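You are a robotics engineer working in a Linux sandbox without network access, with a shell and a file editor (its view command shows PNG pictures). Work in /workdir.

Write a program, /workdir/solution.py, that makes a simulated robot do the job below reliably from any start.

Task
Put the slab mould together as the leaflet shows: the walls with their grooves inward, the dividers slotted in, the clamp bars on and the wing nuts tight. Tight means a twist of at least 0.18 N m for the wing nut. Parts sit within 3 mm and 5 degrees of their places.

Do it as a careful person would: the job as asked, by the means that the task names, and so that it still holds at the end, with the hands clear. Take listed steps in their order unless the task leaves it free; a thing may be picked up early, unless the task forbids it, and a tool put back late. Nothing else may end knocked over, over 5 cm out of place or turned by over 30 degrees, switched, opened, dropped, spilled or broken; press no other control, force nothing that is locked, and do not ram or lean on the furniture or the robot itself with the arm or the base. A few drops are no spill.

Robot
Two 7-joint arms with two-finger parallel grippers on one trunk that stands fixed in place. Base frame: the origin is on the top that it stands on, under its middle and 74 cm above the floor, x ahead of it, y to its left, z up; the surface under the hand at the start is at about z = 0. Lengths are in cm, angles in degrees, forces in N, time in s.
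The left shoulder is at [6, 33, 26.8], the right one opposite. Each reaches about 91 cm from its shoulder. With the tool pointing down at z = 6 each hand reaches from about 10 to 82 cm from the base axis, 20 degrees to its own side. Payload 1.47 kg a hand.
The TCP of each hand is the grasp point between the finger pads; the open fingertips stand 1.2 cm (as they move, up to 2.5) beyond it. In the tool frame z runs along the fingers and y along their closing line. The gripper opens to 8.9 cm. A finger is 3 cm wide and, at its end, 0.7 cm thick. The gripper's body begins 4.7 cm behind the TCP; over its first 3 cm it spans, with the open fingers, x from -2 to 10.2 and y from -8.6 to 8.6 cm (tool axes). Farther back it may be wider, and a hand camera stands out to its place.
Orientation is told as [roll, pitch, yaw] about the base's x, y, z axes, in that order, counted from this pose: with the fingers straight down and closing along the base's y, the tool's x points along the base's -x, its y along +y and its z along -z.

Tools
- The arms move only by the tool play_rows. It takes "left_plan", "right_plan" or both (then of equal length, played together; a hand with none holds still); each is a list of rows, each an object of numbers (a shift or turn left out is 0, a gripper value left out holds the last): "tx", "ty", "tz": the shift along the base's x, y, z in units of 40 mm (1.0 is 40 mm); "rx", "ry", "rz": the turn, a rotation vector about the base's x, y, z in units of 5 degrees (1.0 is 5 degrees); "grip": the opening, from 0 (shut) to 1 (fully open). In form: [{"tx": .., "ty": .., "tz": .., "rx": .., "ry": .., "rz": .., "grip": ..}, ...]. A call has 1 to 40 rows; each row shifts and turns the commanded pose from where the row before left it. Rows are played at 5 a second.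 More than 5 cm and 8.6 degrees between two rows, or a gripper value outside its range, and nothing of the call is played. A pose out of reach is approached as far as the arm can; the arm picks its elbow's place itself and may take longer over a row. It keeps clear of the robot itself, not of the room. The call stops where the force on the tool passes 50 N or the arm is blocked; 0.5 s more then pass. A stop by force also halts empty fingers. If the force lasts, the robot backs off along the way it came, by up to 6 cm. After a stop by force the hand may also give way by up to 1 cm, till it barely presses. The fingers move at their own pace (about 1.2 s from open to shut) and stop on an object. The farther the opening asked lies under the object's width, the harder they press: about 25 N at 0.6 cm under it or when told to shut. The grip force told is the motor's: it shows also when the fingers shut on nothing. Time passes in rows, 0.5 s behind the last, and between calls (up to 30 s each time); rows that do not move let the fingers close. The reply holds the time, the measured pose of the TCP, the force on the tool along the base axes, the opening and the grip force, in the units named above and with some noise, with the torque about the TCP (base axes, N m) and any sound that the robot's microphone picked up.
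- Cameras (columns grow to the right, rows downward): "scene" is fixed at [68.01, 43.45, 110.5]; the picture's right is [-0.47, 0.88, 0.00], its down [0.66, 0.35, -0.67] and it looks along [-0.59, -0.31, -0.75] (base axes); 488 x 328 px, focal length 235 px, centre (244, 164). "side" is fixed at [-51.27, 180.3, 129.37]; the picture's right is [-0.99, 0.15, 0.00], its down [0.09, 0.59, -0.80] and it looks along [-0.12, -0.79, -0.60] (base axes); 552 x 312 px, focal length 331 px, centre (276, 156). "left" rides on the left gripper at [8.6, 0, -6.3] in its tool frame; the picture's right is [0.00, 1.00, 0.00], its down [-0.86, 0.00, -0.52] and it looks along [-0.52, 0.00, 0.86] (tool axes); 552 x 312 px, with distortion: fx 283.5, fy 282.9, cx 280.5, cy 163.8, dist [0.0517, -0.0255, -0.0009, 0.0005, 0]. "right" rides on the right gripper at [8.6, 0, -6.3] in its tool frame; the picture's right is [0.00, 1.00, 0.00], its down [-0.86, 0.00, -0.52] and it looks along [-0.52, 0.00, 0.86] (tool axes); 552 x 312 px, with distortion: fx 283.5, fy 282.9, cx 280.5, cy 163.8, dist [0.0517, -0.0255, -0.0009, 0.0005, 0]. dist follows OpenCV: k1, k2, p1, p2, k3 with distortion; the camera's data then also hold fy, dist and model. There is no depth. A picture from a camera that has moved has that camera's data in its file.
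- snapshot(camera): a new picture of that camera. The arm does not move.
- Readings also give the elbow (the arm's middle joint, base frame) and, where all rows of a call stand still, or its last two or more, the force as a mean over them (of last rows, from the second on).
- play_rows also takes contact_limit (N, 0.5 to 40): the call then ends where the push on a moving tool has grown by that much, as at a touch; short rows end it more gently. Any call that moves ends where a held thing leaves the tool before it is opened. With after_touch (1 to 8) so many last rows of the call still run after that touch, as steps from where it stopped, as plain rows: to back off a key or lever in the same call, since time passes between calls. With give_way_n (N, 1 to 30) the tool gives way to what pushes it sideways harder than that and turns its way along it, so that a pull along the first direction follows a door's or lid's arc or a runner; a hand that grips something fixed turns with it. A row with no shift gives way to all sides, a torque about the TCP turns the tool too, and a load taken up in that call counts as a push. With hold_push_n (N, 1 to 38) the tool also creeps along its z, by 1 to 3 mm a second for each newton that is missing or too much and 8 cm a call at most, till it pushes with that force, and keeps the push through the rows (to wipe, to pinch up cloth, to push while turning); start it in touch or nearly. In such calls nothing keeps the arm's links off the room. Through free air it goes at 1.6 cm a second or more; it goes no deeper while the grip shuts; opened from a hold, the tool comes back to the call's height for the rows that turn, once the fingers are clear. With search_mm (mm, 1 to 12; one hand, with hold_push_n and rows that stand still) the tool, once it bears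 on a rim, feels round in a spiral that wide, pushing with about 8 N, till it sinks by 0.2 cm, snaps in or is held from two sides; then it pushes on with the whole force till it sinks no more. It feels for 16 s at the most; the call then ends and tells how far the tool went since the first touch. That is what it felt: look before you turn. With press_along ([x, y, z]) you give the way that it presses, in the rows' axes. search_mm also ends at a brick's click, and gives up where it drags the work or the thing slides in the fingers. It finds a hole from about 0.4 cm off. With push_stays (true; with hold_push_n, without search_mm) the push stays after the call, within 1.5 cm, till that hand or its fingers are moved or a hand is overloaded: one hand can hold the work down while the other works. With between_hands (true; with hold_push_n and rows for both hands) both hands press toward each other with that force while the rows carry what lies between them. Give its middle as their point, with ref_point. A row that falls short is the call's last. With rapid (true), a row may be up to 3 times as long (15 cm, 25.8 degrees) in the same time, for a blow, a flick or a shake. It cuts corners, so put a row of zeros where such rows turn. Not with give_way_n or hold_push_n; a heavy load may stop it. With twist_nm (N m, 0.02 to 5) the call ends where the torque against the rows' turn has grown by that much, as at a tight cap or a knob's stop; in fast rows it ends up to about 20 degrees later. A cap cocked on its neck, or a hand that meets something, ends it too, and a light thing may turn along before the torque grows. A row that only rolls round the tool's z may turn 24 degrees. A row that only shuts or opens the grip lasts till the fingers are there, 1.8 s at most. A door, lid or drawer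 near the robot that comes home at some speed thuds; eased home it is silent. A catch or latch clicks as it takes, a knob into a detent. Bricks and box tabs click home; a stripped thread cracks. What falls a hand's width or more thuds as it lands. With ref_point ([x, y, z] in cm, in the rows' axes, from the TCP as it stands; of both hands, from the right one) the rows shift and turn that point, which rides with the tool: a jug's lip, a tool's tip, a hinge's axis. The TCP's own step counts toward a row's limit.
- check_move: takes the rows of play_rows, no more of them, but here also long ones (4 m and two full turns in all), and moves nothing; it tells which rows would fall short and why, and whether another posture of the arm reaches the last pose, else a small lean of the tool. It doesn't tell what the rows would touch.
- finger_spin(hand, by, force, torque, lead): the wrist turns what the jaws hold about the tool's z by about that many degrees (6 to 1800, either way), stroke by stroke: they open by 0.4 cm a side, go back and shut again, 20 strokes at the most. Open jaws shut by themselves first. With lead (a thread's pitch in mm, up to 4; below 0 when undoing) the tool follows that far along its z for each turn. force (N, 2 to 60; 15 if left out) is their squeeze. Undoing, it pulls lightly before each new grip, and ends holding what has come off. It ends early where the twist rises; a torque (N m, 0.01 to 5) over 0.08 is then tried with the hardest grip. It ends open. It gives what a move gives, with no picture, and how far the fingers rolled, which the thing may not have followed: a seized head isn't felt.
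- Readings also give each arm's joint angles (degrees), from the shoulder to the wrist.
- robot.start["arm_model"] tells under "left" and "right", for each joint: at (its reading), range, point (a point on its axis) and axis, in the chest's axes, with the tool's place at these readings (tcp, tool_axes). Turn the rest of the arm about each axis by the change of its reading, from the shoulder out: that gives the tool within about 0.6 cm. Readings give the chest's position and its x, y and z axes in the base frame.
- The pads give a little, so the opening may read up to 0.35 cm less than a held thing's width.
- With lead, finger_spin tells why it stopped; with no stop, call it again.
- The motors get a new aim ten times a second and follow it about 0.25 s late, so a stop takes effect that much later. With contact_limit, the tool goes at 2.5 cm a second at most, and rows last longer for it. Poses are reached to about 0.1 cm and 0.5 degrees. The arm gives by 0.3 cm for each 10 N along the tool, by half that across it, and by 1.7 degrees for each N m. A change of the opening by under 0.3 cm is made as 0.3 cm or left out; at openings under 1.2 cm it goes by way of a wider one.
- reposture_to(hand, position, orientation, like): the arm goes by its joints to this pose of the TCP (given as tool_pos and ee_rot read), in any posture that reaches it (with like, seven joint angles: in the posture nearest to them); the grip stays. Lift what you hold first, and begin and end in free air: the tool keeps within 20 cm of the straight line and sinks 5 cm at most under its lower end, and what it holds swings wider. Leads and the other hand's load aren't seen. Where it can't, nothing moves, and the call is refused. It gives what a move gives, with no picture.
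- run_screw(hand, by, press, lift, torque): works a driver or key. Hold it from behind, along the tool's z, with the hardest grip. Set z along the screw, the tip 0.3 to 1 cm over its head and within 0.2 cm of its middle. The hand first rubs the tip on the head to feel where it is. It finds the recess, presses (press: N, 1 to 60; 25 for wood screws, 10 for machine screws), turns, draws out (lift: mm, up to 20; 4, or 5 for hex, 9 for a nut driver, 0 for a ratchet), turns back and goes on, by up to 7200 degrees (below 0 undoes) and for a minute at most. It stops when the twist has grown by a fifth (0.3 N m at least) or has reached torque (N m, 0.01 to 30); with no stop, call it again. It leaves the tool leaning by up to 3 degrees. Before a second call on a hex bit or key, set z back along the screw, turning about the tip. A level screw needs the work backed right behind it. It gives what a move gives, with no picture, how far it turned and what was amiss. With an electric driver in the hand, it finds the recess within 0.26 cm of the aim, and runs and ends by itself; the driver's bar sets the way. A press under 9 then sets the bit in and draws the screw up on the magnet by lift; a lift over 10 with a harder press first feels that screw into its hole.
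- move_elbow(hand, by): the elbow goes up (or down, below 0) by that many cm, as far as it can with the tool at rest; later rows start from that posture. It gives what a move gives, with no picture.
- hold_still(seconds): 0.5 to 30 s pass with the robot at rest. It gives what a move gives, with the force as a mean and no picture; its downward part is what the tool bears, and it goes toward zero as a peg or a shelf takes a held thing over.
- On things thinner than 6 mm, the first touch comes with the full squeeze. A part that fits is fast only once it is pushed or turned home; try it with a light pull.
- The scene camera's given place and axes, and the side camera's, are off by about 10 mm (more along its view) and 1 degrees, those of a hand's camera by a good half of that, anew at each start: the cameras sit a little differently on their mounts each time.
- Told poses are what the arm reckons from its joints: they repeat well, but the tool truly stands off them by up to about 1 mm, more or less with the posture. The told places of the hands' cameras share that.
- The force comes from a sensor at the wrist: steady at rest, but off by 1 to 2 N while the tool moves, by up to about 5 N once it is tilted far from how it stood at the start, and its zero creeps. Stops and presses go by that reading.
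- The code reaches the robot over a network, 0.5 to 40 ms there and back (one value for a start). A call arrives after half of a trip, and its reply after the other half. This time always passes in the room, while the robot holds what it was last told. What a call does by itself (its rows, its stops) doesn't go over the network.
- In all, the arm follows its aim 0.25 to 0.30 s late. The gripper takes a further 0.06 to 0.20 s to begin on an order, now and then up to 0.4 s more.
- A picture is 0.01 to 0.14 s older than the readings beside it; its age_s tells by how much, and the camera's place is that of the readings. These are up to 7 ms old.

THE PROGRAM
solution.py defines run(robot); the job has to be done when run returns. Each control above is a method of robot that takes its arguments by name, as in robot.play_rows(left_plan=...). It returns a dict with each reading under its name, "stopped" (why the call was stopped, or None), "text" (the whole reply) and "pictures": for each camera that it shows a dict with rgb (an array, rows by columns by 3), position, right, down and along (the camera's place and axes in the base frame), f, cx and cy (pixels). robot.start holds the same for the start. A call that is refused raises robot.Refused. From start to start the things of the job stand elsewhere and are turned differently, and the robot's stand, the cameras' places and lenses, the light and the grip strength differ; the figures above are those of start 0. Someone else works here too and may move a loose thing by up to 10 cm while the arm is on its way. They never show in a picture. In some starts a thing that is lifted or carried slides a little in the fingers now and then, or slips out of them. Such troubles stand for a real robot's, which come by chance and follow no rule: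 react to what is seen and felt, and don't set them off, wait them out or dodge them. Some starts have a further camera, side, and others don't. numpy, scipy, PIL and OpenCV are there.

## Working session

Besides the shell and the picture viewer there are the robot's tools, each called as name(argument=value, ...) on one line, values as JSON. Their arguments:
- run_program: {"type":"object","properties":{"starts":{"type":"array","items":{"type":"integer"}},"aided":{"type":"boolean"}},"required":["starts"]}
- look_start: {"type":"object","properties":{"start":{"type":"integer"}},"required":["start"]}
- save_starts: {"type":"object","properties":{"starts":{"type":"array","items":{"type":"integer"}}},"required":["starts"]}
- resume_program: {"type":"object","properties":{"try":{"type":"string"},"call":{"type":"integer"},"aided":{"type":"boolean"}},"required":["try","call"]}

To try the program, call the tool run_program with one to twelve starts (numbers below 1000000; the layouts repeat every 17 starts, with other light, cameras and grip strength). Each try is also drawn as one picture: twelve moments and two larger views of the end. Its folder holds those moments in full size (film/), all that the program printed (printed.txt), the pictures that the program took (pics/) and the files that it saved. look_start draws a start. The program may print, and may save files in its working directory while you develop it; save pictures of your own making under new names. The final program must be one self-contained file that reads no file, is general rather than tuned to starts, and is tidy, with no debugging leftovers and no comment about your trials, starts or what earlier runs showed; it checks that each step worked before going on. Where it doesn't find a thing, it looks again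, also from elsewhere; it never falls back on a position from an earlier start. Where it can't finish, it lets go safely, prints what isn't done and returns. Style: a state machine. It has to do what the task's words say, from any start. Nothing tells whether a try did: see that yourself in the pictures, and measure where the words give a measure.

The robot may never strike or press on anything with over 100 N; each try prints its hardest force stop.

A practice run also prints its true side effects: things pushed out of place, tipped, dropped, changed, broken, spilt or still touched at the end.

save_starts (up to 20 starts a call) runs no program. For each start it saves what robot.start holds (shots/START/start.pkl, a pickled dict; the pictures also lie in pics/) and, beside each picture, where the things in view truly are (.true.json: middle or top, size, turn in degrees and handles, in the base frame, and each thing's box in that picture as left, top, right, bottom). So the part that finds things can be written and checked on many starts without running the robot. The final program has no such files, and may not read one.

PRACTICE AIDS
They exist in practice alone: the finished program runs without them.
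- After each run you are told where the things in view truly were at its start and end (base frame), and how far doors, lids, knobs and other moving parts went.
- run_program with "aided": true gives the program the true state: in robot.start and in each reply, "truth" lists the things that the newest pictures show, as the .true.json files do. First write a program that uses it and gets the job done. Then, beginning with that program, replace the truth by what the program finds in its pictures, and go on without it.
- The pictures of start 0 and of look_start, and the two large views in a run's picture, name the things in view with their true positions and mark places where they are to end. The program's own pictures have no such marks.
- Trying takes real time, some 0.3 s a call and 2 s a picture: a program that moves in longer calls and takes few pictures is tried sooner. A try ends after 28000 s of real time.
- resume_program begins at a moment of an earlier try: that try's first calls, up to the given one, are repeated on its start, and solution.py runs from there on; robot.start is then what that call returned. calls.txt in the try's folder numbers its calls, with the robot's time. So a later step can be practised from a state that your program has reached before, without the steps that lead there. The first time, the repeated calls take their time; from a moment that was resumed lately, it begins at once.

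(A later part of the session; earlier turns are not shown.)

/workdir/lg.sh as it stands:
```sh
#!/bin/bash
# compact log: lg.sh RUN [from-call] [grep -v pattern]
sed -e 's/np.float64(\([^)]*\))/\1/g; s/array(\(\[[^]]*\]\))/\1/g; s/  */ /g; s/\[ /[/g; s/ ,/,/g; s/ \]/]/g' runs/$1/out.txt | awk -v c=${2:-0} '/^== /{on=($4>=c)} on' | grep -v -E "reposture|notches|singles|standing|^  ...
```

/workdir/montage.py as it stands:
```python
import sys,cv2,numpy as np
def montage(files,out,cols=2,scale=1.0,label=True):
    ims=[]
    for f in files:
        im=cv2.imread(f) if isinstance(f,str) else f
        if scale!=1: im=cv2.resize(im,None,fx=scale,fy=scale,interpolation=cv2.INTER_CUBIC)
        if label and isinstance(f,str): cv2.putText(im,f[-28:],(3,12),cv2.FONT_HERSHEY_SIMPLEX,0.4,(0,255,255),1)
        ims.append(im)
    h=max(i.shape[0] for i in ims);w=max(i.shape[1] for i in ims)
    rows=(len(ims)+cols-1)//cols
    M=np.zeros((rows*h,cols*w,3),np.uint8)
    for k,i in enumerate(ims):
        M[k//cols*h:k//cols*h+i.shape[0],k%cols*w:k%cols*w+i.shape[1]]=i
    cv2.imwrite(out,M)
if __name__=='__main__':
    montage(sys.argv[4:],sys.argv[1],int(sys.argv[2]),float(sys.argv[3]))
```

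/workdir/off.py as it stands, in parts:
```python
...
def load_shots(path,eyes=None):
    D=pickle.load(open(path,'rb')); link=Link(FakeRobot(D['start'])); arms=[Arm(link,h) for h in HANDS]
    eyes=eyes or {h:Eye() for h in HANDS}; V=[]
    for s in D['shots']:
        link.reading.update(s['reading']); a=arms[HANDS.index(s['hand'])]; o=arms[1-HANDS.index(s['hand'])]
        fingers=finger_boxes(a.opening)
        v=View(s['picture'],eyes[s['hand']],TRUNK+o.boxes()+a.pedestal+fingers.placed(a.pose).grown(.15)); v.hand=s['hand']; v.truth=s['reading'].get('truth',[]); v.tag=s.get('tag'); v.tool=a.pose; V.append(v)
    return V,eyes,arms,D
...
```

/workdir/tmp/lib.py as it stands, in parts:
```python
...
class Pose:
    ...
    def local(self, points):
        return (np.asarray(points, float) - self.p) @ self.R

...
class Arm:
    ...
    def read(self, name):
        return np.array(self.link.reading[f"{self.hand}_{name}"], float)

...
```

View /workdir/tmp/m1.png

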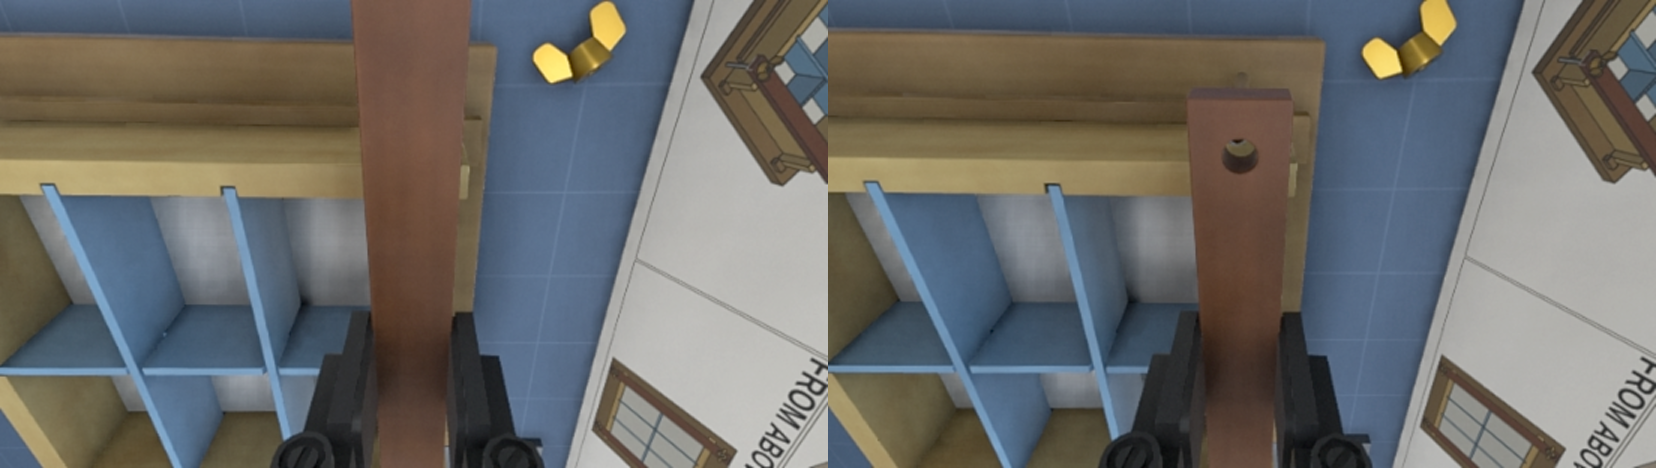

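```bash
cd /workdir && cat > t66.py <<'E'
from off import *
V,eyes,arms,D=load_shots(f'runs/{sys.argv[1]}/shots.pkl')
for i in map(int,sys.argv[3:]):
    v=V[i]; print(i,v.tag,v.tool.p,[(t['centre'],v.tool.local(t['centre']).round(2).tolist(),t['yaw'],t['tilt']) for t in v.truth if t['name']==sys.argv[2]])
E
python t66.py 041_start85 "clamp bar" 67 68 69 70 71 72 73 75 78 80; W=200 ./lg.sh 041_start92 560 "singles\|reposture\|peck\| at " | cut -c1-190 | head -70
```

```text
67 hover [ 37.54 -32.67  10.58] [([32.9, -32.4, 1.4], [-4.61, -0.03, 9.2], 180.0, 0), ([32.9, -37.6, 1.4], [-4.61, 5.17, 9.06], 180.0, 0)]
68 set_level [34.59  0.29 14.66] [([34.6, -0.8, 12.5], [-1.1, 0.03, 2.15], -91.0, 1), ([32.9, -37.6, 1.4], [-37.98, -1.16, 13.06], 180.0, 0)]
69 line_up [37.87  0.27 12.64] [([37.9, -0.8, 10.5], [-1.08, 0.05, 2.13], -91.0, 1), ([32.9, -37.6, 1.4], [-37.99, -4.49, 11.05], 180.0, 0)]
70 line_up [37.88  0.31 12.66] [([37.9, -0.8, 10.6], [-1.12, 0.03, 2.06], -91.0, 1), ([32.9, -37.6, 1.4], [-38.01, -4.47, 11.12], 180.0, 0)]
71 set_level [34.64  0.34 14.65] [([34.6, -0.7, 12.5], [-1.05, -0.02, 2.14], -91.0, 1), ([32.9, -37.6, 1.4], [-38.03, -1.19, 13.05], 180.0, 0)]
72 line_up [37.88  0.28 12.66] [([37.9, -0.8, 10.6], [-1.08, 0.03, 2.06], -91.0, 0), ([32.9, -37.6, 1.4], [-37.94, -4.52, 11.26], 180.0, 0)]
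73 line_up [37.88  0.29 12.66] [([37.9, -0.8, 10.6], [-1.09, 0.04, 2.06], -91.0, 0), ([32.9, -37.6, 1.4], [-37.96, -4.45, 11.26], 180.0, 0)]
75 line_up [37.88  0.29 12.77] [([37.9, -0.9, 10.6], [-1.18, 0.04, 2.18], -91.0, 0), ([32.9, -37.6, 1.4], [-37.9, -4.45, 11.57], 180.0, 0)]
78 line_up [37.86  0.32 12.59] [([37.9, -0.9, 10.5], [-1.19, 0.05, 2.11], -91.0, 0), ([32.9, -37.6, 1.4], [-37.8, -4.5, 11.79], 180.0, 0)]
80 search_near [34.73 28.21 19.62] [([35.9, 25.9, 1.8], [-2.51, 0.67, 17.82], -90.0, 2), ([32.9, -37.6, 1.4], [-64.43, -13.74, 18.06], 180.0, 0)]
== let_go call 563 real 1122 clock 1031.4 shot 68
 press one-slot divider [-5.133 -0. 6.875] -0.085 [-0.3 0.9 2.1]
 press one-slot divider [5.111 -0.013 6.878] -0.058 [-0.5 0.7 2.2]
== check_part call 573 real 1137 clock 1048.8 shot 68
 mould q 0.89 n 782 [-0.017 0.01 0.028 0.118 -0.139 0.053] [0.003 0.005 0.004 0.03 0.03 0.018]
 long wall [-0.006 0.052 -0.] -0.06
 long wall [0.045 -0.012 -0.] -0.07
 short wall [0.018 0.015 -0.] -0.00
 short wall [-0.024 -0.11 -0.] -0.05
 two-slot divider [0.08 -0.053 -0.] 0.37
 one-slot divider [-0.022 0.019 -0.] -0.00
 one-slot divider [-0.013 0.033 -0.] 0.01
== choose call 576 real 1140 clock 1052.4 shot 69
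 plan clamp bar [31.781 -63.256 1.291] [('right', [4.6, -0., 2.724], [0., 0., -1.], 0.6, [-9., 0., 7.], 180)] [] None
== hover call 576 real 1142 clock 1052.4 shot 69
 refit q 0.97 0.95 [184. 17.] [0.007 0.021 -0.002] [0.007 0.021 -0.002 -0. -0. -0.004] [0.006 0.004 0.024 0. 0. 0.028]
 relocated [31.789 -63.235 1.289] [0.007 0.021 -0.002] [-0. -0. -0.004]
== reach_down call 579 real 1146 clock 1060.0 shot 70
 down False ([-0.001, 0.006, -0.031], [-0.311, 0.145, -0.03])
== pick_up call 581 real 1148 clock 1064.5 shot 70
 gripped 2.21 2.2 ([-0.001, 0.016, -0.031], [-0.311, 0.145, -0.03])
== set_level call 585 real 1153 clock 1069.7 shot 70
 mould q 0.92 n 623 [0.045 0.012 0.02 0.065 -0.35 -0.08] [0.003 0.006 0.004 0.032 0.028 0.02]
 rest True [-5.75 -0. 7.] 0.001 ([0.5, 0.6, 0.5], [-0.12, 0.02, 0.01])
== line_up call 592 real 1167 clock 1084.8 shot 71
 refit q 0.84 0.90 [60. 19.] [-0.114 -0.099 0.] [-0.114 -0.078 0. -0. -0. 0.268] [0.003 0.007 0. 0. 0. 0.082]
 mould q 0.95 n 423 [0.01 0.046 -0.018 0.052 -0.151 0.057] [0.006 0.007 0.005 0.039 0.036 0.03]
 line up ([0.106, 0.096, 0.002], [0.1, 0.1, -0.114])
 refit q 0.87 0.90 [58. 19.] [0.021 0.013 0.] [0.021 0.012 0. 0. -0. -0.015] [0.003 0.008 0. 0. 0. 0.086]
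 mould q 0.94 n 426 [-0.016 0.001 -0.011 0.051 -0.155 0.039] [0.006 0.007 0.005 0.04 0.037 0.031]
 line up ([-0.009, -0.008, -0.031], [0., -0., 0.14])
== seat call 614 real 1194 clock 1108.9 shot 73
 peck [0 0 0] [-0.016 -0.012 2.659] 0.06
 at 0.22 [-0.011 -0.012 2.621]
 TROUBLE the clamp bar did not go in
== regroup call 624 real 1207 clock 1120.9 shot 73
== set_level call 626 real 1212 clock 1125.1 shot 73
 mould q 0.94 n 614 [0.013 -0.045 0.015 0.026 -0.356 -0.104] [0.003 0.007 0.004 0.035 0.028 0.02]
 rest True [-5.75 -0. 7.] 0.086 ([0.4, 0.7, 2.8], [-0.11, 0.34, 0.01])
 anew ([0.02, 0.004, 0.086], [-0.101, 0.099, 0.253])
== line_up call 636 real 1229 clock 1140.9 shot 74
 refit q 0.88 0.86 [59. 19.] [0.076 -0.036 -0.] [0.076 -0.04 -0. -0. 0. -0.057] [0.003 0.008 0. 0. 0. 0.083]
 mould q 0.95 n 423 [0.001 0.011 -0.026 0.052 -0.133 0.1] [0.006 0.007 0.005 0.039 0.036 0.03]
 line up ([-0.077, 0.049, -0.052], [-0.001, 0.2, 0.245])
 refit q 0.90 0.86 [60. 19.] [-0.031 -0.049 -0.] [-0.031 -0.044 -0. -0. 0. 0.064] [0.003 0.007 0. 0. 0. 0.076]
 mould q 0.96 n 419 [-0.031 0.022 -0.014 0.06 -0.15 0.013] [0.006 0.007 0.005 0.039 0.036 0.031]
 line up ([-0.007, 0.032, -0.039], [0.099, 0.101, -0.106])
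== seat call 659 real 1252 clock 1166.2 shot 76
 peck [0 0 0] [0.006 -0.003 2.698] 0.01
 at -0.45 [-0.004 -0.013 1.948]
 pressed [0. 0.] 0.07 [[0.704, 0.595, 0.9], [-0.109, 0.081, 0.01]]
== let_go call 676 real 1274 clock 1191.3 shot 76
 press clamp bar [-7.329 0. 3.675] 0.011 [0.1 1.3 1.9]
 press clamp bar [7.311 0. 3.675] 0.031 [-0.4 0.9 2.3]
== check_part call 686 real 1291 clock 1210.0 shot 76
 mould q 0.92 n 950 [0.032 0.004 0.006 0.235 -0.204 -0.025] [0.004 0.006 0.005 0.031 0.025 0.017]
 long wall [-0.021 0.092 -0.] -0.07
 long wall [-0.045 -0.04 -0.] 0.02
 short wall [0.051 0.014 -0.] -0.02
 short wall [-0.057 -0.11 -0.] -0.22
 two-slot divider [0.081 -0.043 -0.] 0.43
 one-slot divider [-0.041 0.018 -0.] -0.01
 one-slot divider [-0.044 0.032 -0.] -0.01
 clamp bar [-0.019 -0.008 -0.] -0.03
== choose call 689 real 1294 clock 1213.4 shot 77
 plan clamp bar [38.396 -70.053 1.448] [('right', [6.475, -0., 2.98], [0.208, -0., -0.978], 4.7, [9., 0., 7.], 180)] [] None
== hover call 689 real 1296 clock 1213.4 shot 77
 refit q 0.99 0.95 [142. 17.] [0.017 0.013 -0.016] [0.017 0.014 -0.016 -0. 0. -0.031] [0.008 0.005 0.026 0. 0. 0.038]
 relocated [38.41 -70.036 1.433] [0.013 0.017 -0.016] [-0. 0. -0.031]
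== reach_down call 694 real 1302 clock 1222.7 shot 78
```

```bash
cd /workdir && cat > t67.py <<'E'
import sys,glob,re,collections
for run in sorted(glob.glob('runs/033_*')+glob.glob('runs/041_*')):
    L=open(run+'/out.txt').read().split('\n'); state=None; kind=None; seen=[]; pecks=0; out=[]
    for l in L:
        if l.startswith('  plan'): kind=l.split()[1][:5]
        if l.startswith('=='):
            new=l.split()[1]
            if state=='seat' and kind!='wing':
                ok=new=='let_go'
                if not ok or pecks>2 or not all(q>.5 and e>.3 for q,e in seen): out.append((kind,seen,pecks,ok))
            if new=='line_up': seen=[]; pecks=0
            state=new
        if state=='line_up' and l.startswith('   refit q'): seen.append(tuple(map(float,l.split()[2:4])))
        if l.startswith('   peck'): pecks+=1
    print(run[5:],out)
E
python t67.py; grep -n "force" runs/041_start92/calls.txt | head -3; grep -i "stop" runs/041_start92/printed.txt | head; head -5 runs/041_start92/calls.txt | cut -c1-250
```

```text
033_start68 []
033_start70 []
033_start71 [('one-s', [(0.73, 0.86), (0.68, 0.86)], 1, False)]
033_start74 [('long', [(0.76, 0.5), (0.77, 0.5)], 3, False)]
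033_start75 []
033_start77 [('two-s', [(0.46, 0.5), (0.44, 0.5)], 1, True)]
033_start78 [('two-s', [(0.9, 0.55), (0.94, 0.67)], 3, True), ('clamp', [(0.91, 0.86), (0.91, 0.86)], 3, True)]
033_start79 [('long', [(0.98, 0.97), (0.21, 0.1)], 1, False), ('two-s', [(0.59, 0.55), (0.49, 0.67)], 1, True), ('clamp', [(0.85, 0.86), (0.84, 0.86)], 5, True)]
033_start80 [('one-s', [(0.79, 0.86), (0.93, 0.86)], 2, False)]
033_start81 [('one-s', [(1.0, 0.86), (1.0, 0.86)], 3, True)]
033_start83 []
033_start84 [('long', [(0.6, 0.33), (0.48, 0.35)], 1, False)]
041_start101 []
041_start85 [('clamp', [(0.61, 0.05), (0.61, 0.05)], 11, False), ('clamp', [(0.6, 0.05), (0.62, 0.05)], 15, False), ('clamp', [(0.63, 0.05), (0.61, 0.05)], 15, False), ('clamp', [(0.61, 0.05), (0.63, 0.05)], 15, False)]
041_start86 []
041_start87 []
041_start88 []
041_start89 [('clamp', [(0.89, 0.86), (0.91, 0.86)], 5, True)]
041_start90 []
041_start91 []
041_start92 [('clamp', [(0.84, 0.9), (0.87, 0.9)], 1, False)]
041_start93 [('short', [(0.97, 0.95), (0.95, 0.95)], 3, True)]
041_start98 [('short', [(0.97, 0.95), (0.95, 0.95)], 3, True)]
041_start99 []
1 1.4 s play_rows
2 2.5 s reposture_to
3 3.5 s play_rows
4 3.5 s snapshot
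5 6.5 s play_rows
```

```bash
cd /workdir; ls; wc -l src/*; cat build.sh
```

```text
__pycache__
an1.py
ba.py
base_lib.py
build.sh
cal1.py
devlog.py
drop.py
dry.py
dry_old.py
dryall.sh
e1.py
e2.py
ed.py
exp1.py
exp10.py
exp11.py
exp12.py
exp13.py
exp2.py
exp3.py
exp4.py
exp5.py
exp6.py
exp7.py
exp8.py
exp9.py
fit_base.py
fit_div.py
fit_walls.py
fitgeo.py
gripfit.py
layouts.py
lg.sh
montage.py
o1.py
o2.py
off.py
out.txt
pics
res.sh
runs
shots
show.py
show_truth.py
solution.py
src
start0
stop.py
stop2.py
stop3.py
t1.py
t10.py
t11.py
t12.py
t13.py
t14.py
t15.py
t16.py
t17.py
t2.py
t20.py
t21.py
t22.py
t23.py
t24.py
t25.py
t26.py
t27.py
t28.py
t29.py
t3.py
t30.py
t31.py
t32.py
t33.py
t34.py
t35.py
t4.py
t40.py
t41.py
t42.py
t43.py
t44.py
t45.py
t5.py
t50.py
t51.py
t52.py
t53.py
t54.py
t55.py
t56.py
t57.py
t58.py
t59.py
t6.py
t60.py
t61.py
t62.py
t63.py
t64.py
t65.py
t66.py
t67.py
t7.py
t8.py
t9.py
tmp
vlib.py
   124 src/a_head.py
    85 src/b_boxes.py
   314 src/c_arm.py
   182 src/d_parts.py
   208 src/e_camera.py
   192 src/f_find.py
   125 src/f_nuts.py
   130 src/f_strays.py
   111 src/fa_mould.py
   234 src/g_room.py
   349 src/ga_grips.py
   781 src/h_job.py
  2835 total
#!/bin/bash
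# usage: build.sh [extra dev files]; without extras: the final program (log lines stripped)
cd /workdir
if [ $# -eq 0 ]; then cat src/*.py | grep -v '^\s*log(' > solution.py; else cat src/*.py "$@" > solution.py; fi
cat src/*.py > tmp/lib.py
```

```bash
cd /workdir; cat src/a_head.py src/b_boxes.py src/c_arm.py
```

```text
"""Assembles the slab mould: long walls, short walls, dividers, clamp bars and wing nuts.

Lengths are in cm and angles in degrees. The job runs as a state machine (class Job).
"""
import contextlib
import functools
import itertools
import math

import cv2
import numpy as np
from scipy.spatial.transform import Rotation

HANDS = ("left", "right")
X, Y, Z = np.eye(3)
TOOL_DOWN = np.diag([-1.0, 1.0, -1.0])


class Trouble(Exception):
    """A step did not work; the state machine decides how to go on."""


class NoWay(Trouble):
    """A hand cannot get to a pose, or the robot would not carry out a call."""


class MouldMoved(Trouble):
    """The mould is not where it was thought to be."""


class Turned(Trouble):
    """A part has turned in the fingers, which still hold it."""


class Missing(Trouble):
    """A part is not where it was thought to be; it was last known near a point."""

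    def __init__(self, text, kind, point):
        super().__init__(text)
        self.kind, self.point = kind, point


# ---------------------------------------------------------------- poses

def spin(vector):
    """Rotation matrix of a rotation vector in degrees."""
    return cv2.Rodrigues(np.radians(np.asarray(vector, float)))[0]


def spin_of(matrix):
    """Rotation vector in degrees of a rotation matrix."""
    return Rotation.from_matrix(matrix).as_rotvec(degrees=True)


def wrap(angle, period=360.0):
    return (angle + period / 2) % period - period / 2


def heading(vector):
    return math.degrees(math.atan2(vector[1], vector[0]))


def direction(angle):
    return np.array([math.cos(math.radians(angle)), math.sin(math.radians(angle)), 0.0])


def unit(vector):
    return vector / np.linalg.norm(vector)


class Pose:
    """A rigid placement: position p and axes R (as columns)."""

    def __init__(self, p=(0, 0, 0), R=None):
        self.p = np.array(p, float)
        self.R = np.eye(3) if R is None else np.array(R, float)

    def __matmul__(self, other):
        return Pose(self.p + self.R @ other.p, self.R @ other.R)

    def __call__(self, points):
        return np.asarray(points, float) @ self.R.T + self.p

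    def local(self, points):
        return (np.asarray(points, float) - self.p) @ self.R

    def inv(self):
        back = np.linalg.inv(self.R)
        return Pose(-back @ self.p, back)

    def moved(self, shift):
        return Pose(self.p + shift, self.R)

    def raised(self, height):
        return self.moved(height * Z)

    def backed(self, distance):
        """This pose, drawn back along its own z."""
        return self.moved(-distance * self.R[:, 2])

    def at_height(self, height):
        return self.raised(height - self.p[2])

    def turned(self, vector, about=None):
        """This pose turned by a rotation vector (outer axes) about a point."""
        about = self.p if about is None else np.asarray(about, float)
        turn = spin(vector)
        return Pose(about + turn @ (self.p - about), turn @ self.R)

    def gap(self, other):
        """Shift and turn (outer axes) that lead from this pose to the other."""
        return other.p - self.p, spin_of(other.R @ self.R.T)

    @property
    def yaw(self):
        return heading(self.R[:, 0])


def flat(x, y, z=0.0, yaw=0.0):
    return Pose((x, y, z), spin(yaw * Z))


def tool_axes(yaw, pitch=0.0, roll=0.0):
    return spin(yaw * Z) @ spin(roll * X) @ spin(pitch * Y) @ TOOL_DOWN


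# ---------------------------------------------------------------- boxes

class Boxes:
    """A set of boxes in any orientation; they stand for all that can hide or hit something."""

    def __init__(self, centres=(), axes=(), halves=()):
        self.centres = np.reshape(centres, (-1, 3)).astype(float)
        self.axes = np.reshape(axes, (-1, 3, 3)).astype(float)
        self.halves = np.reshape(halves, (-1, 3)).astype(float)

    @staticmethod
    def spanning(*spans):
        """Upright boxes, each given as (x0, x1, y0, y1, z0, z1)."""
        ends = np.reshape(spans, (-1, 3, 2))
        return Boxes(ends.mean(2), [np.eye(3)] * len(ends), np.abs(ends[..., 1] - ends[..., 0]) / 2)

    @staticmethod
    def rod(start, end, radius, overhang=0.0):
        along = unit(end - start)
        across = unit(np.cross(along, X if abs(along[2]) > 0.9 else Z))
        return Boxes((start + end) / 2, np.c_[along, across, np.cross(along, across)],
                     (np.linalg.norm(end - start) / 2 + overhang, radius, radius))

    @staticmethod
    def column(x, y, radius, low, high):
        """A round column, as three boxes that make a hexagon."""
        return Boxes([(x, y, (low + high) / 2)] * 3, [spin(60 * turn * Z) for turn in range(3)],
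                     [(radius, 0.58 * radius, (high - low) / 2)] * 3)

    def __add__(self, other):
        return Boxes(np.r_[self.centres, other.centres], np.r_[self.axes, other.axes],
                     np.r_[self.halves, other.halves])

    def placed(self, pose):
        return Boxes(pose(self.centres), pose.R @ self.axes, self.halves)

    def grown(self, margin):
        return Boxes(self.centres, self.axes, self.halves + margin)

    def above(self, height):
        """The boxes that reach over a height."""
        tall = self.corners()[..., 2].max(1) > height
        return Boxes(self.centres[tall], self.axes[tall], self.halves[tall])

    def corners(self):
        signs = np.array([(x, y, z) for x in (-1, 1) for y in (-1, 1) for z in (-1, 1)])
        return self.centres[:, None] + (signs * self.halves[:, None]) @ self.axes.transpose(0, 2, 1)

    def distance(self, other):
        """Lower bound of the gap between two sets (separating axes); below 0 they overlap."""
        if not len(self.centres) or not len(other.centres):
            return math.inf
        between = other.centres[None] - self.centres[:, None]
        outside = np.maximum(np.abs(np.einsum("abi,bij->abj", between, other.axes)) - other.halves, 0)
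        rough = np.linalg.norm(outside, axis=2)
        a, b = np.nonzero(rough - np.linalg.norm(self.halves, axis=1)[:, None] <= rough.min())
        ours, theirs = self.axes[a].transpose(0, 2, 1), other.axes[b].transpose(0, 2, 1)
        crossed = np.cross(ours[:, :, None], theirs[:, None]).reshape(-1, 9, 3)
        lengths = np.linalg.norm(crossed, axis=2, keepdims=True)
        tests = np.concatenate([ours, theirs, np.where(lengths > 1e-3, crossed / np.maximum(lengths, 1e-3), Z)], 1)
        apart = np.abs(tests @ between[a, b, :, None])
        apart -= np.abs(tests @ self.axes[a]) @ self.halves[a, :, None]
        apart -= np.abs(tests @ other.axes[b]) @ other.halves[b, :, None]
        return float(apart.max(1).min())

    def hide(self, points, eye, slack=0.0):
        """Which points lie behind a box as seen from the eye, by more than the slack."""
        rays = points - eye
        last = 1 - slack / np.linalg.norm(rays, axis=1)
        hidden = np.zeros(len(points), bool)
        for centre, axes, half in zip(self.centres, self.axes, self.halves):
            start, way = (eye - centre) @ axes, rays @ axes + 1e-9
            low, high = (-half - start) / way, (half - start) / way
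            enter, leave = np.minimum(low, high).max(1), np.maximum(low, high).min(1)
            hidden |= (enter < leave) & (enter > 0) & (enter < last)
        return hidden


def joined(sets):
    return sum(sets, Boxes())


BENCH = Boxes.spanning((-200, 200, -200, 200, -10, -0.25))

# ---------------------------------------------------------------- arms

FULL_OPEN = 8.87
CAMERA_AT = np.array([8.6, 0.0, -6.3])
CAMERA_SLANT = 31.2
CAMERA_ALONG = spin(-CAMERA_SLANT * Y) @ Z
LOST, BUMPED = "left the tool", "force"
FOLDED = 179.0  # with the elbow bent further than this, the arm has to swing it out sideways


def finger_reach(opening):
    """How far the fingertips stand beyond the TCP at this opening."""
    return float(np.interp(opening, [0, 1.3, 2.7, 4.0, 5.0, 6.2, 7.5, 8.87],
                           [2.47, 2.53, 2.52, 2.44, 2.32, 2.09, 1.73, 1.24]))


def finger_boxes(opening):
    tip, pad, spans = finger_reach(opening), opening / 2, []
    for side in (1, -1):
        spans += [(-1.55, 1.55, side * pad, side * (pad + 0.7), tip - 5.0, tip),
                  (-1.0, 1.0, side * pad, side * (pad + 1.3), tip - 5.0, tip - 0.7),
                  (-1.7, 1.7, side * max(pad - 0.3, 0), side * (pad + 3.0), -4.7, tip - 4.6)]
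    return Boxes.spanning(*spans)


def gripper_boxes(opening, body_margin=0.0):
    """The fingers, the gripper's body, and the camera on its bracket, in the tool's frame."""
    knuckle = 6.0 + 0.29 * opening
    body = Boxes.spanning((-1.9, 1.9, 0.9 - knuckle, knuckle - 0.9, -5.6, -4.7), (-2.1, 2.1, -knuckle, knuckle, -9.0, -5.6),
                          (-3.0, 3.0, -5.6, 5.6, -10.0, -7.0), (-3.8, 3.8, -5.6, 5.6, -17.0, -10.0))
    camera = Boxes(CAMERA_AT - 1.9 * CAMERA_ALONG, spin(-CAMERA_SLANT * Y), (1.35, 1.35, 1.35))
    bracket = Boxes.rod(np.array([3.0, 0, -12.0]), CAMERA_AT - 3.0 * CAMERA_ALONG, 0.7)
    return finger_boxes(opening) + (body + camera + bracket).grown(body_margin)


class Chain:
    """Kinematics of one arm."""

    def __init__(self, model, chest):
        self.zero = np.array(model["at"], float)
        self.limits = np.array(model["range"], float)
        self.points = chest(model["point"])
        self.axes = np.array(model["axis"], float) @ chest.R.T
        self.axes /= np.linalg.norm(self.axes, axis=1)[:, None]
        axes = Rotation.from_matrix(np.array(model["tool_axes"], float).T).as_matrix()
        self.tool = chest @ Pose(model["tcp"], axes)
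        self.shoulder = self.points[0]
        self.sense = np.sign(self.axes[0, 2])

    def frames(self, joints):
        """The tool's pose, and a point and the axis of every joint."""
        R, p = np.eye(3), np.zeros(3)
        points, axes = [], []
        for point, axis, angle in zip(self.points, self.axes, joints - self.zero):
            points.append(R @ point + p)
            axes.append(R @ axis)
            R = R @ spin(axis * angle)
            p = points[-1] - R @ point
        return Pose(p, R) @ self.tool, np.array(points), np.array(axes)

    def links(self, joints):
        """Boxes around the upper arm, the forearm and the wrist."""
        tool, points, _ = self.frames(joints)
        return (Boxes.rod(points[1], points[2], 8.0, 5.0) + Boxes.rod(points[3], points[4], 7.5, 5.0)
                + Boxes.rod(points[4], points[6], 5.5, 4.5) + Boxes.rod(points[6], tool(-16 * Z), 4.2))

    def solve(self, pose, loosely=False):
        """Elbow-up joint angles for a tool pose, or None where it is out of reach."""
        azimuth = heading(pose.p - 25 * pose.R[:, 2] - self.shoulder)
        side = pose.R[:, 1]
        roll = (heading(side) - 90 - azimuth) % 360 if abs(side[2]) < 0.7 else \
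            (heading(-pose.R[:, 0]) - azimuth) % 360
        joints = np.array([self.sense * azimuth, 0, 0, 115, 0, 65, self.sense * (180 - roll)])
        free = [0, 1, 3, 4, 5, 6]
        for _ in range(40):
            tool, points, axes = self.frames(joints)
            shift, turn = tool.gap(pose)
            error = np.r_[shift, 20 * np.radians(turn)]
            if np.linalg.norm(error) < 0.02:
                joints[6] = wrap(joints[6])
                return joints if loosely or self.margin(joints) > 0 else None
            jacobian = np.c_[np.cross(axes, tool.p - points), 20 * axes].T[:, free]
            step = np.degrees(jacobian.T @ np.linalg.solve(jacobian @ jacobian.T + 0.3 * np.eye(6), error))
            joints[free] += step * min(1.0, 20 / np.abs(step).max())
        return None

    def arc(self, first, last):
        """The tool's poses on the way from one set of joint angles to another, without the ends."""
        distance = np.linalg.norm(self.frames(last)[0].p - self.frames(first)[0].p)
        count = math.ceil(max(np.abs(last - first).max() / 10, distance / 4, 1))
        return [self.frames(joints)[0] for joints in np.linspace(first, last, count + 1)[1:-1]]

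    @staticmethod
    def folding(joints):
        """The bend of the elbow; a forearm that is rolled sideways comes nearer to the shoulder."""
        return joints[3] + 7 * abs(math.sin(math.radians(joints[4])))

    def margin(self, joints):
        """Degrees left to the nearest joint limit, to a stretched elbow or wrist, or to a fully folded elbow."""
        above = np.delete(self.limits[:, 1] - joints, 3)
        return min((joints - self.limits[:, 0]).min(), above.min(), joints[3] - 27, joints[5] - 3,
                   19 + 3 * (FOLDED - self.folding(joints)))


def row(shift=(0, 0, 0), turn=(0, 0, 0), opening=None):
    values = dict(zip(("tx", "ty", "tz", "rx", "ry", "rz"),
                      [float(v) / 4 for v in shift] + [float(v) / 5 for v in turn]))
    if opening is not None:
        values["grip"] = float(np.clip(opening / FULL_OPEN, 0, 1))
    return values


def rows_between(start, end, step=3.0, turn_step=7.5):
    shift, turn = start.gap(end)
    count = max(1, math.ceil(max(np.linalg.norm(shift) / step, np.linalg.norm(turn) / turn_step)))
    return [row(shift / count, turn / count)] * count


def roll_rows(angle, step):
    """Rows that turn the tool about the vertical."""
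    count = max(1, math.ceil(abs(angle) / step))
    return [row(turn=angle / count * Z)] * count


class Link:
    """The robot and its newest readings."""

    def __init__(self, robot):
        self.robot = robot
        self.reading = dict(robot.start)

    def call(self, name, **arguments):
        try:
            reply = getattr(self.robot, name)(**arguments)
        except self.robot.Refused as refusal:
            raise NoWay(f"{name} was refused: {refusal}") from None
        self.reading.update(reply)
        return reply


class Arm:
    """Moves of one hand."""

    def __init__(self, link, hand):
        self.link, self.hand = link, hand
        start = link.robot.start
        chest = Pose(start["chest position"], Rotation.from_matrix(np.array(start["chest axes"]).T).as_matrix())
        self.chain = Chain(start["arm_model"][hand], chest)
        column = functools.partial(Boxes.column, *self.chain.shoulder[:2])
        self.stem = column(6.4, 0, 1.5) + column(5.0, 0, 33)
        self.pedestal = self.stem + column(7.5, 15, 33)
        self.held, self.held_width = None, 0.0
        self.balked = self.wary = False
        self.eye = Eye()

    def read(self, name):
        return np.array(self.link.reading[f"{self.hand}_{name}"], float)

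    @property
    def pose(self):
        turn = Rotation.from_euler("xyz", self.read("ee_rot"), degrees=True).as_matrix()
        return Pose(self.read("tool_pos"), turn @ TOOL_DOWN)

    @property
    def opening(self):
        return float(self.read("gripper_width"))

    @property
    def hand_boxes(self):
        """The gripper and what it holds, in the tool's frame."""
        return gripper_boxes(self.opening) + (self.held.boxes if self.held else Boxes())

    def boxes(self, margin=0.0):
        """The whole arm as it stands now, with a margin round its links."""
        links = self.chain.links(self.read("joint angles")).grown(margin)
        return self.pedestal + links + self.hand_boxes.placed(self.pose)

    def check_hold(self, stopped=None):
        if self.held and (self.opening < min(0.2, self.held_width / 2) or LOST in (stopped or "")):
            kind, self.held = self.held.kind, None
            raise Missing(f"the {kind.name} slipped out of the {self.hand} hand", kind, self.pose.p)
        if self.held and self.opening < 0.75 * self.held_width - 0.1:
            self.held_width = self.opening
            raise Turned(f"the {self.held.kind.name} has turned in the {self.hand} hand")

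    def play(self, rows, **options):
        """Plays rows; returns why they were stopped, or None."""
        for first in range(0, len(rows), 40):
            stopped = self.link.call("play_rows", **{f"{self.hand}_plan": rows[first:first + 40]}, **options)["stopped"]
            self.check_hold(stopped)
            if stopped:
                return stopped
        return None

    def line(self, goal, step=3.0):
        """A straight move through free air."""
        self.follow([goal], step)

    def follow(self, path, step=3.0):
        """Moves through a list of poses in free air; an arm that has once met something there goes by feel.

        It tries once more after a near miss, and where a thing that was only touched was taken for a lost one.
        """
        for _ in range(2):
            rows = [each for start, end in zip([self.pose] + path, path) for each in rows_between(start, end, step)]
            stopped = self.play(rows + [row()], **({"contact_limit": 15} if self.wary else {})) or ""
            shift, turn = map(np.linalg.norm, self.pose.gap(path[-1]))
            if not stopped and shift < 0.6 and turn < 2:
                return
            if BUMPED in stopped and LOST not in stopped:
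                self.wary = True
                raise Trouble(f"the {self.hand} hand met something on its way")
            if not stopped and shift < 2:
                path = path[-1:]
            elif LOST not in stopped:
                break
        raise NoWay(f"the {self.hand} hand did not arrive: {stopped or 'it fell short'}")

    def straighten(self):
        """Brings the elbow back over the arm where it has wandered off sideways without need."""
        plain = self.chain.solve(self.pose)
        if plain is not None and self.chain.folding(plain) < FOLDED:
            elbows = [self.chain.frames(joints)[1][2:4] for joints in (plain, self.read("joint angles"))]
            if np.linalg.norm(elbows[0] - elbows[1], axis=1).max() > 4:
                with contextlib.suppress(NoWay):
                    self.reposture(self.pose)

    def reposture(self, goal):
        """Goes to a pose by the joints, into the elbow-up posture."""
        joints = self.chain.solve(goal)
        if joints is None:
            raise NoWay(f"a pose is out of the {self.hand} hand's reach")
        angles = Rotation.from_matrix(goal.R @ TOOL_DOWN).as_euler("xyz", degrees=True)
        self.link.call("reposture_to", hand=self.hand, position=goal.p.tolist(),
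                       orientation=angles.tolist(), like=joints.tolist())
        self.check_hold()

    def set_opening(self, opening):
        self.held = None
        self.play([row(opening=opening), row()])
        return self.opening

    def shut(self):
        """Shuts the fingers; returns the width of what they hold."""
        self.play([row(opening=0), row()])
        return self.opening

    def release(self, opening, distance=7):
        """Opens the fingers and draws them back."""
        self.set_opening(opening)
        self.line(self.pose.backed(distance))

    def take(self, thing):
        """Notes a thing as held; the pads have centred it and turned it square to them."""
        pose = self.pose.inv() @ thing.pose
        side = max(np.r_[pose.R.T, -pose.R.T], key=lambda axis: axis[1])
        pose = pose.turned(np.degrees(np.cross(side, Y)), about=2 * Z)
        self.held = Thing(thing.kind, pose.moved(-pose(thing.kind.middle)[1] * Y))
        self.held_width = self.opening

    @property
    def load(self):
        """The held part where it is in the room."""
        return Thing(self.held.kind, self.pose @ self.held.pose)

    def holding(self, pose):
        """The tool's pose that brings the held part to a pose."""
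        return pose @ self.held.pose.inv()

    def wrench(self):
        """Force and torque on the tool at rest."""
        self.play([row()] * 3)
        return self.read("contact_force"), self.read("wrist_torque")

    def twist(self, count):
        """The torque about the vertical on the tool at rest, as the mean of some readings."""
        readings = []
        for _ in range(count):
            self.play([row()])
            readings.append(self.read("wrist_torque")[2])
        return np.mean(readings)

    def feel(self, shift, limit=3.0, step=0.15):
        """Moves until the tool touches something; tells whether it did."""
        shift = np.asarray(shift, float)
        count = max(1, math.ceil(np.linalg.norm(shift) / step))
        return self.play([row(shift / count)] * count, contact_limit=limit) is not None

    def settle(self, goal, reach=0.03, turn=0.09, tilt=0.13):
        """Brings the tool very near a pose.

        The arm comes to rest up to half a control step from its aim, and differently after each
        little excursion; so it makes excursions until the reading is good.
        """
        stages = ((lambda s, t: np.linalg.norm(t[:2]) < tilt, np.zeros(3), goal.R @ [0.9, 0.9, 0]),
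                  (lambda s, t: abs(t[2]) < turn, np.zeros(3), 1.3 * Z),
                  (lambda s, t: np.linalg.norm(s[:2]) < reach and abs(s[2]) < 0.08, 0.5 * Z, np.zeros(3)))
        for stage, (good, away, twist) in enumerate(stages):
            for attempt in range(14):
                shift, angles = self.pose.gap(goal)
                if good(shift, angles):
                    break
                gain = 1.0 if attempt == 0 else 0.45
                angles = angles * ([1, 1, 1], [0, 0, 1], [0, 0, 0])[stage]
                lift = away if stage else 0.3 * Z
                self.play([row(lift + gain * shift, twist + gain * angles), row(-lift, -twist), row()])


def looking_at(point, distance, yaw, slant):
    """The tool pose from which the hand camera looks at a point, so many degrees off the vertical."""
    R = tool_axes(yaw, CAMERA_SLANT - slant)
    return Pose(np.asarray(point, float) - R @ (CAMERA_AT + distance * CAMERA_ALONG), R)
```

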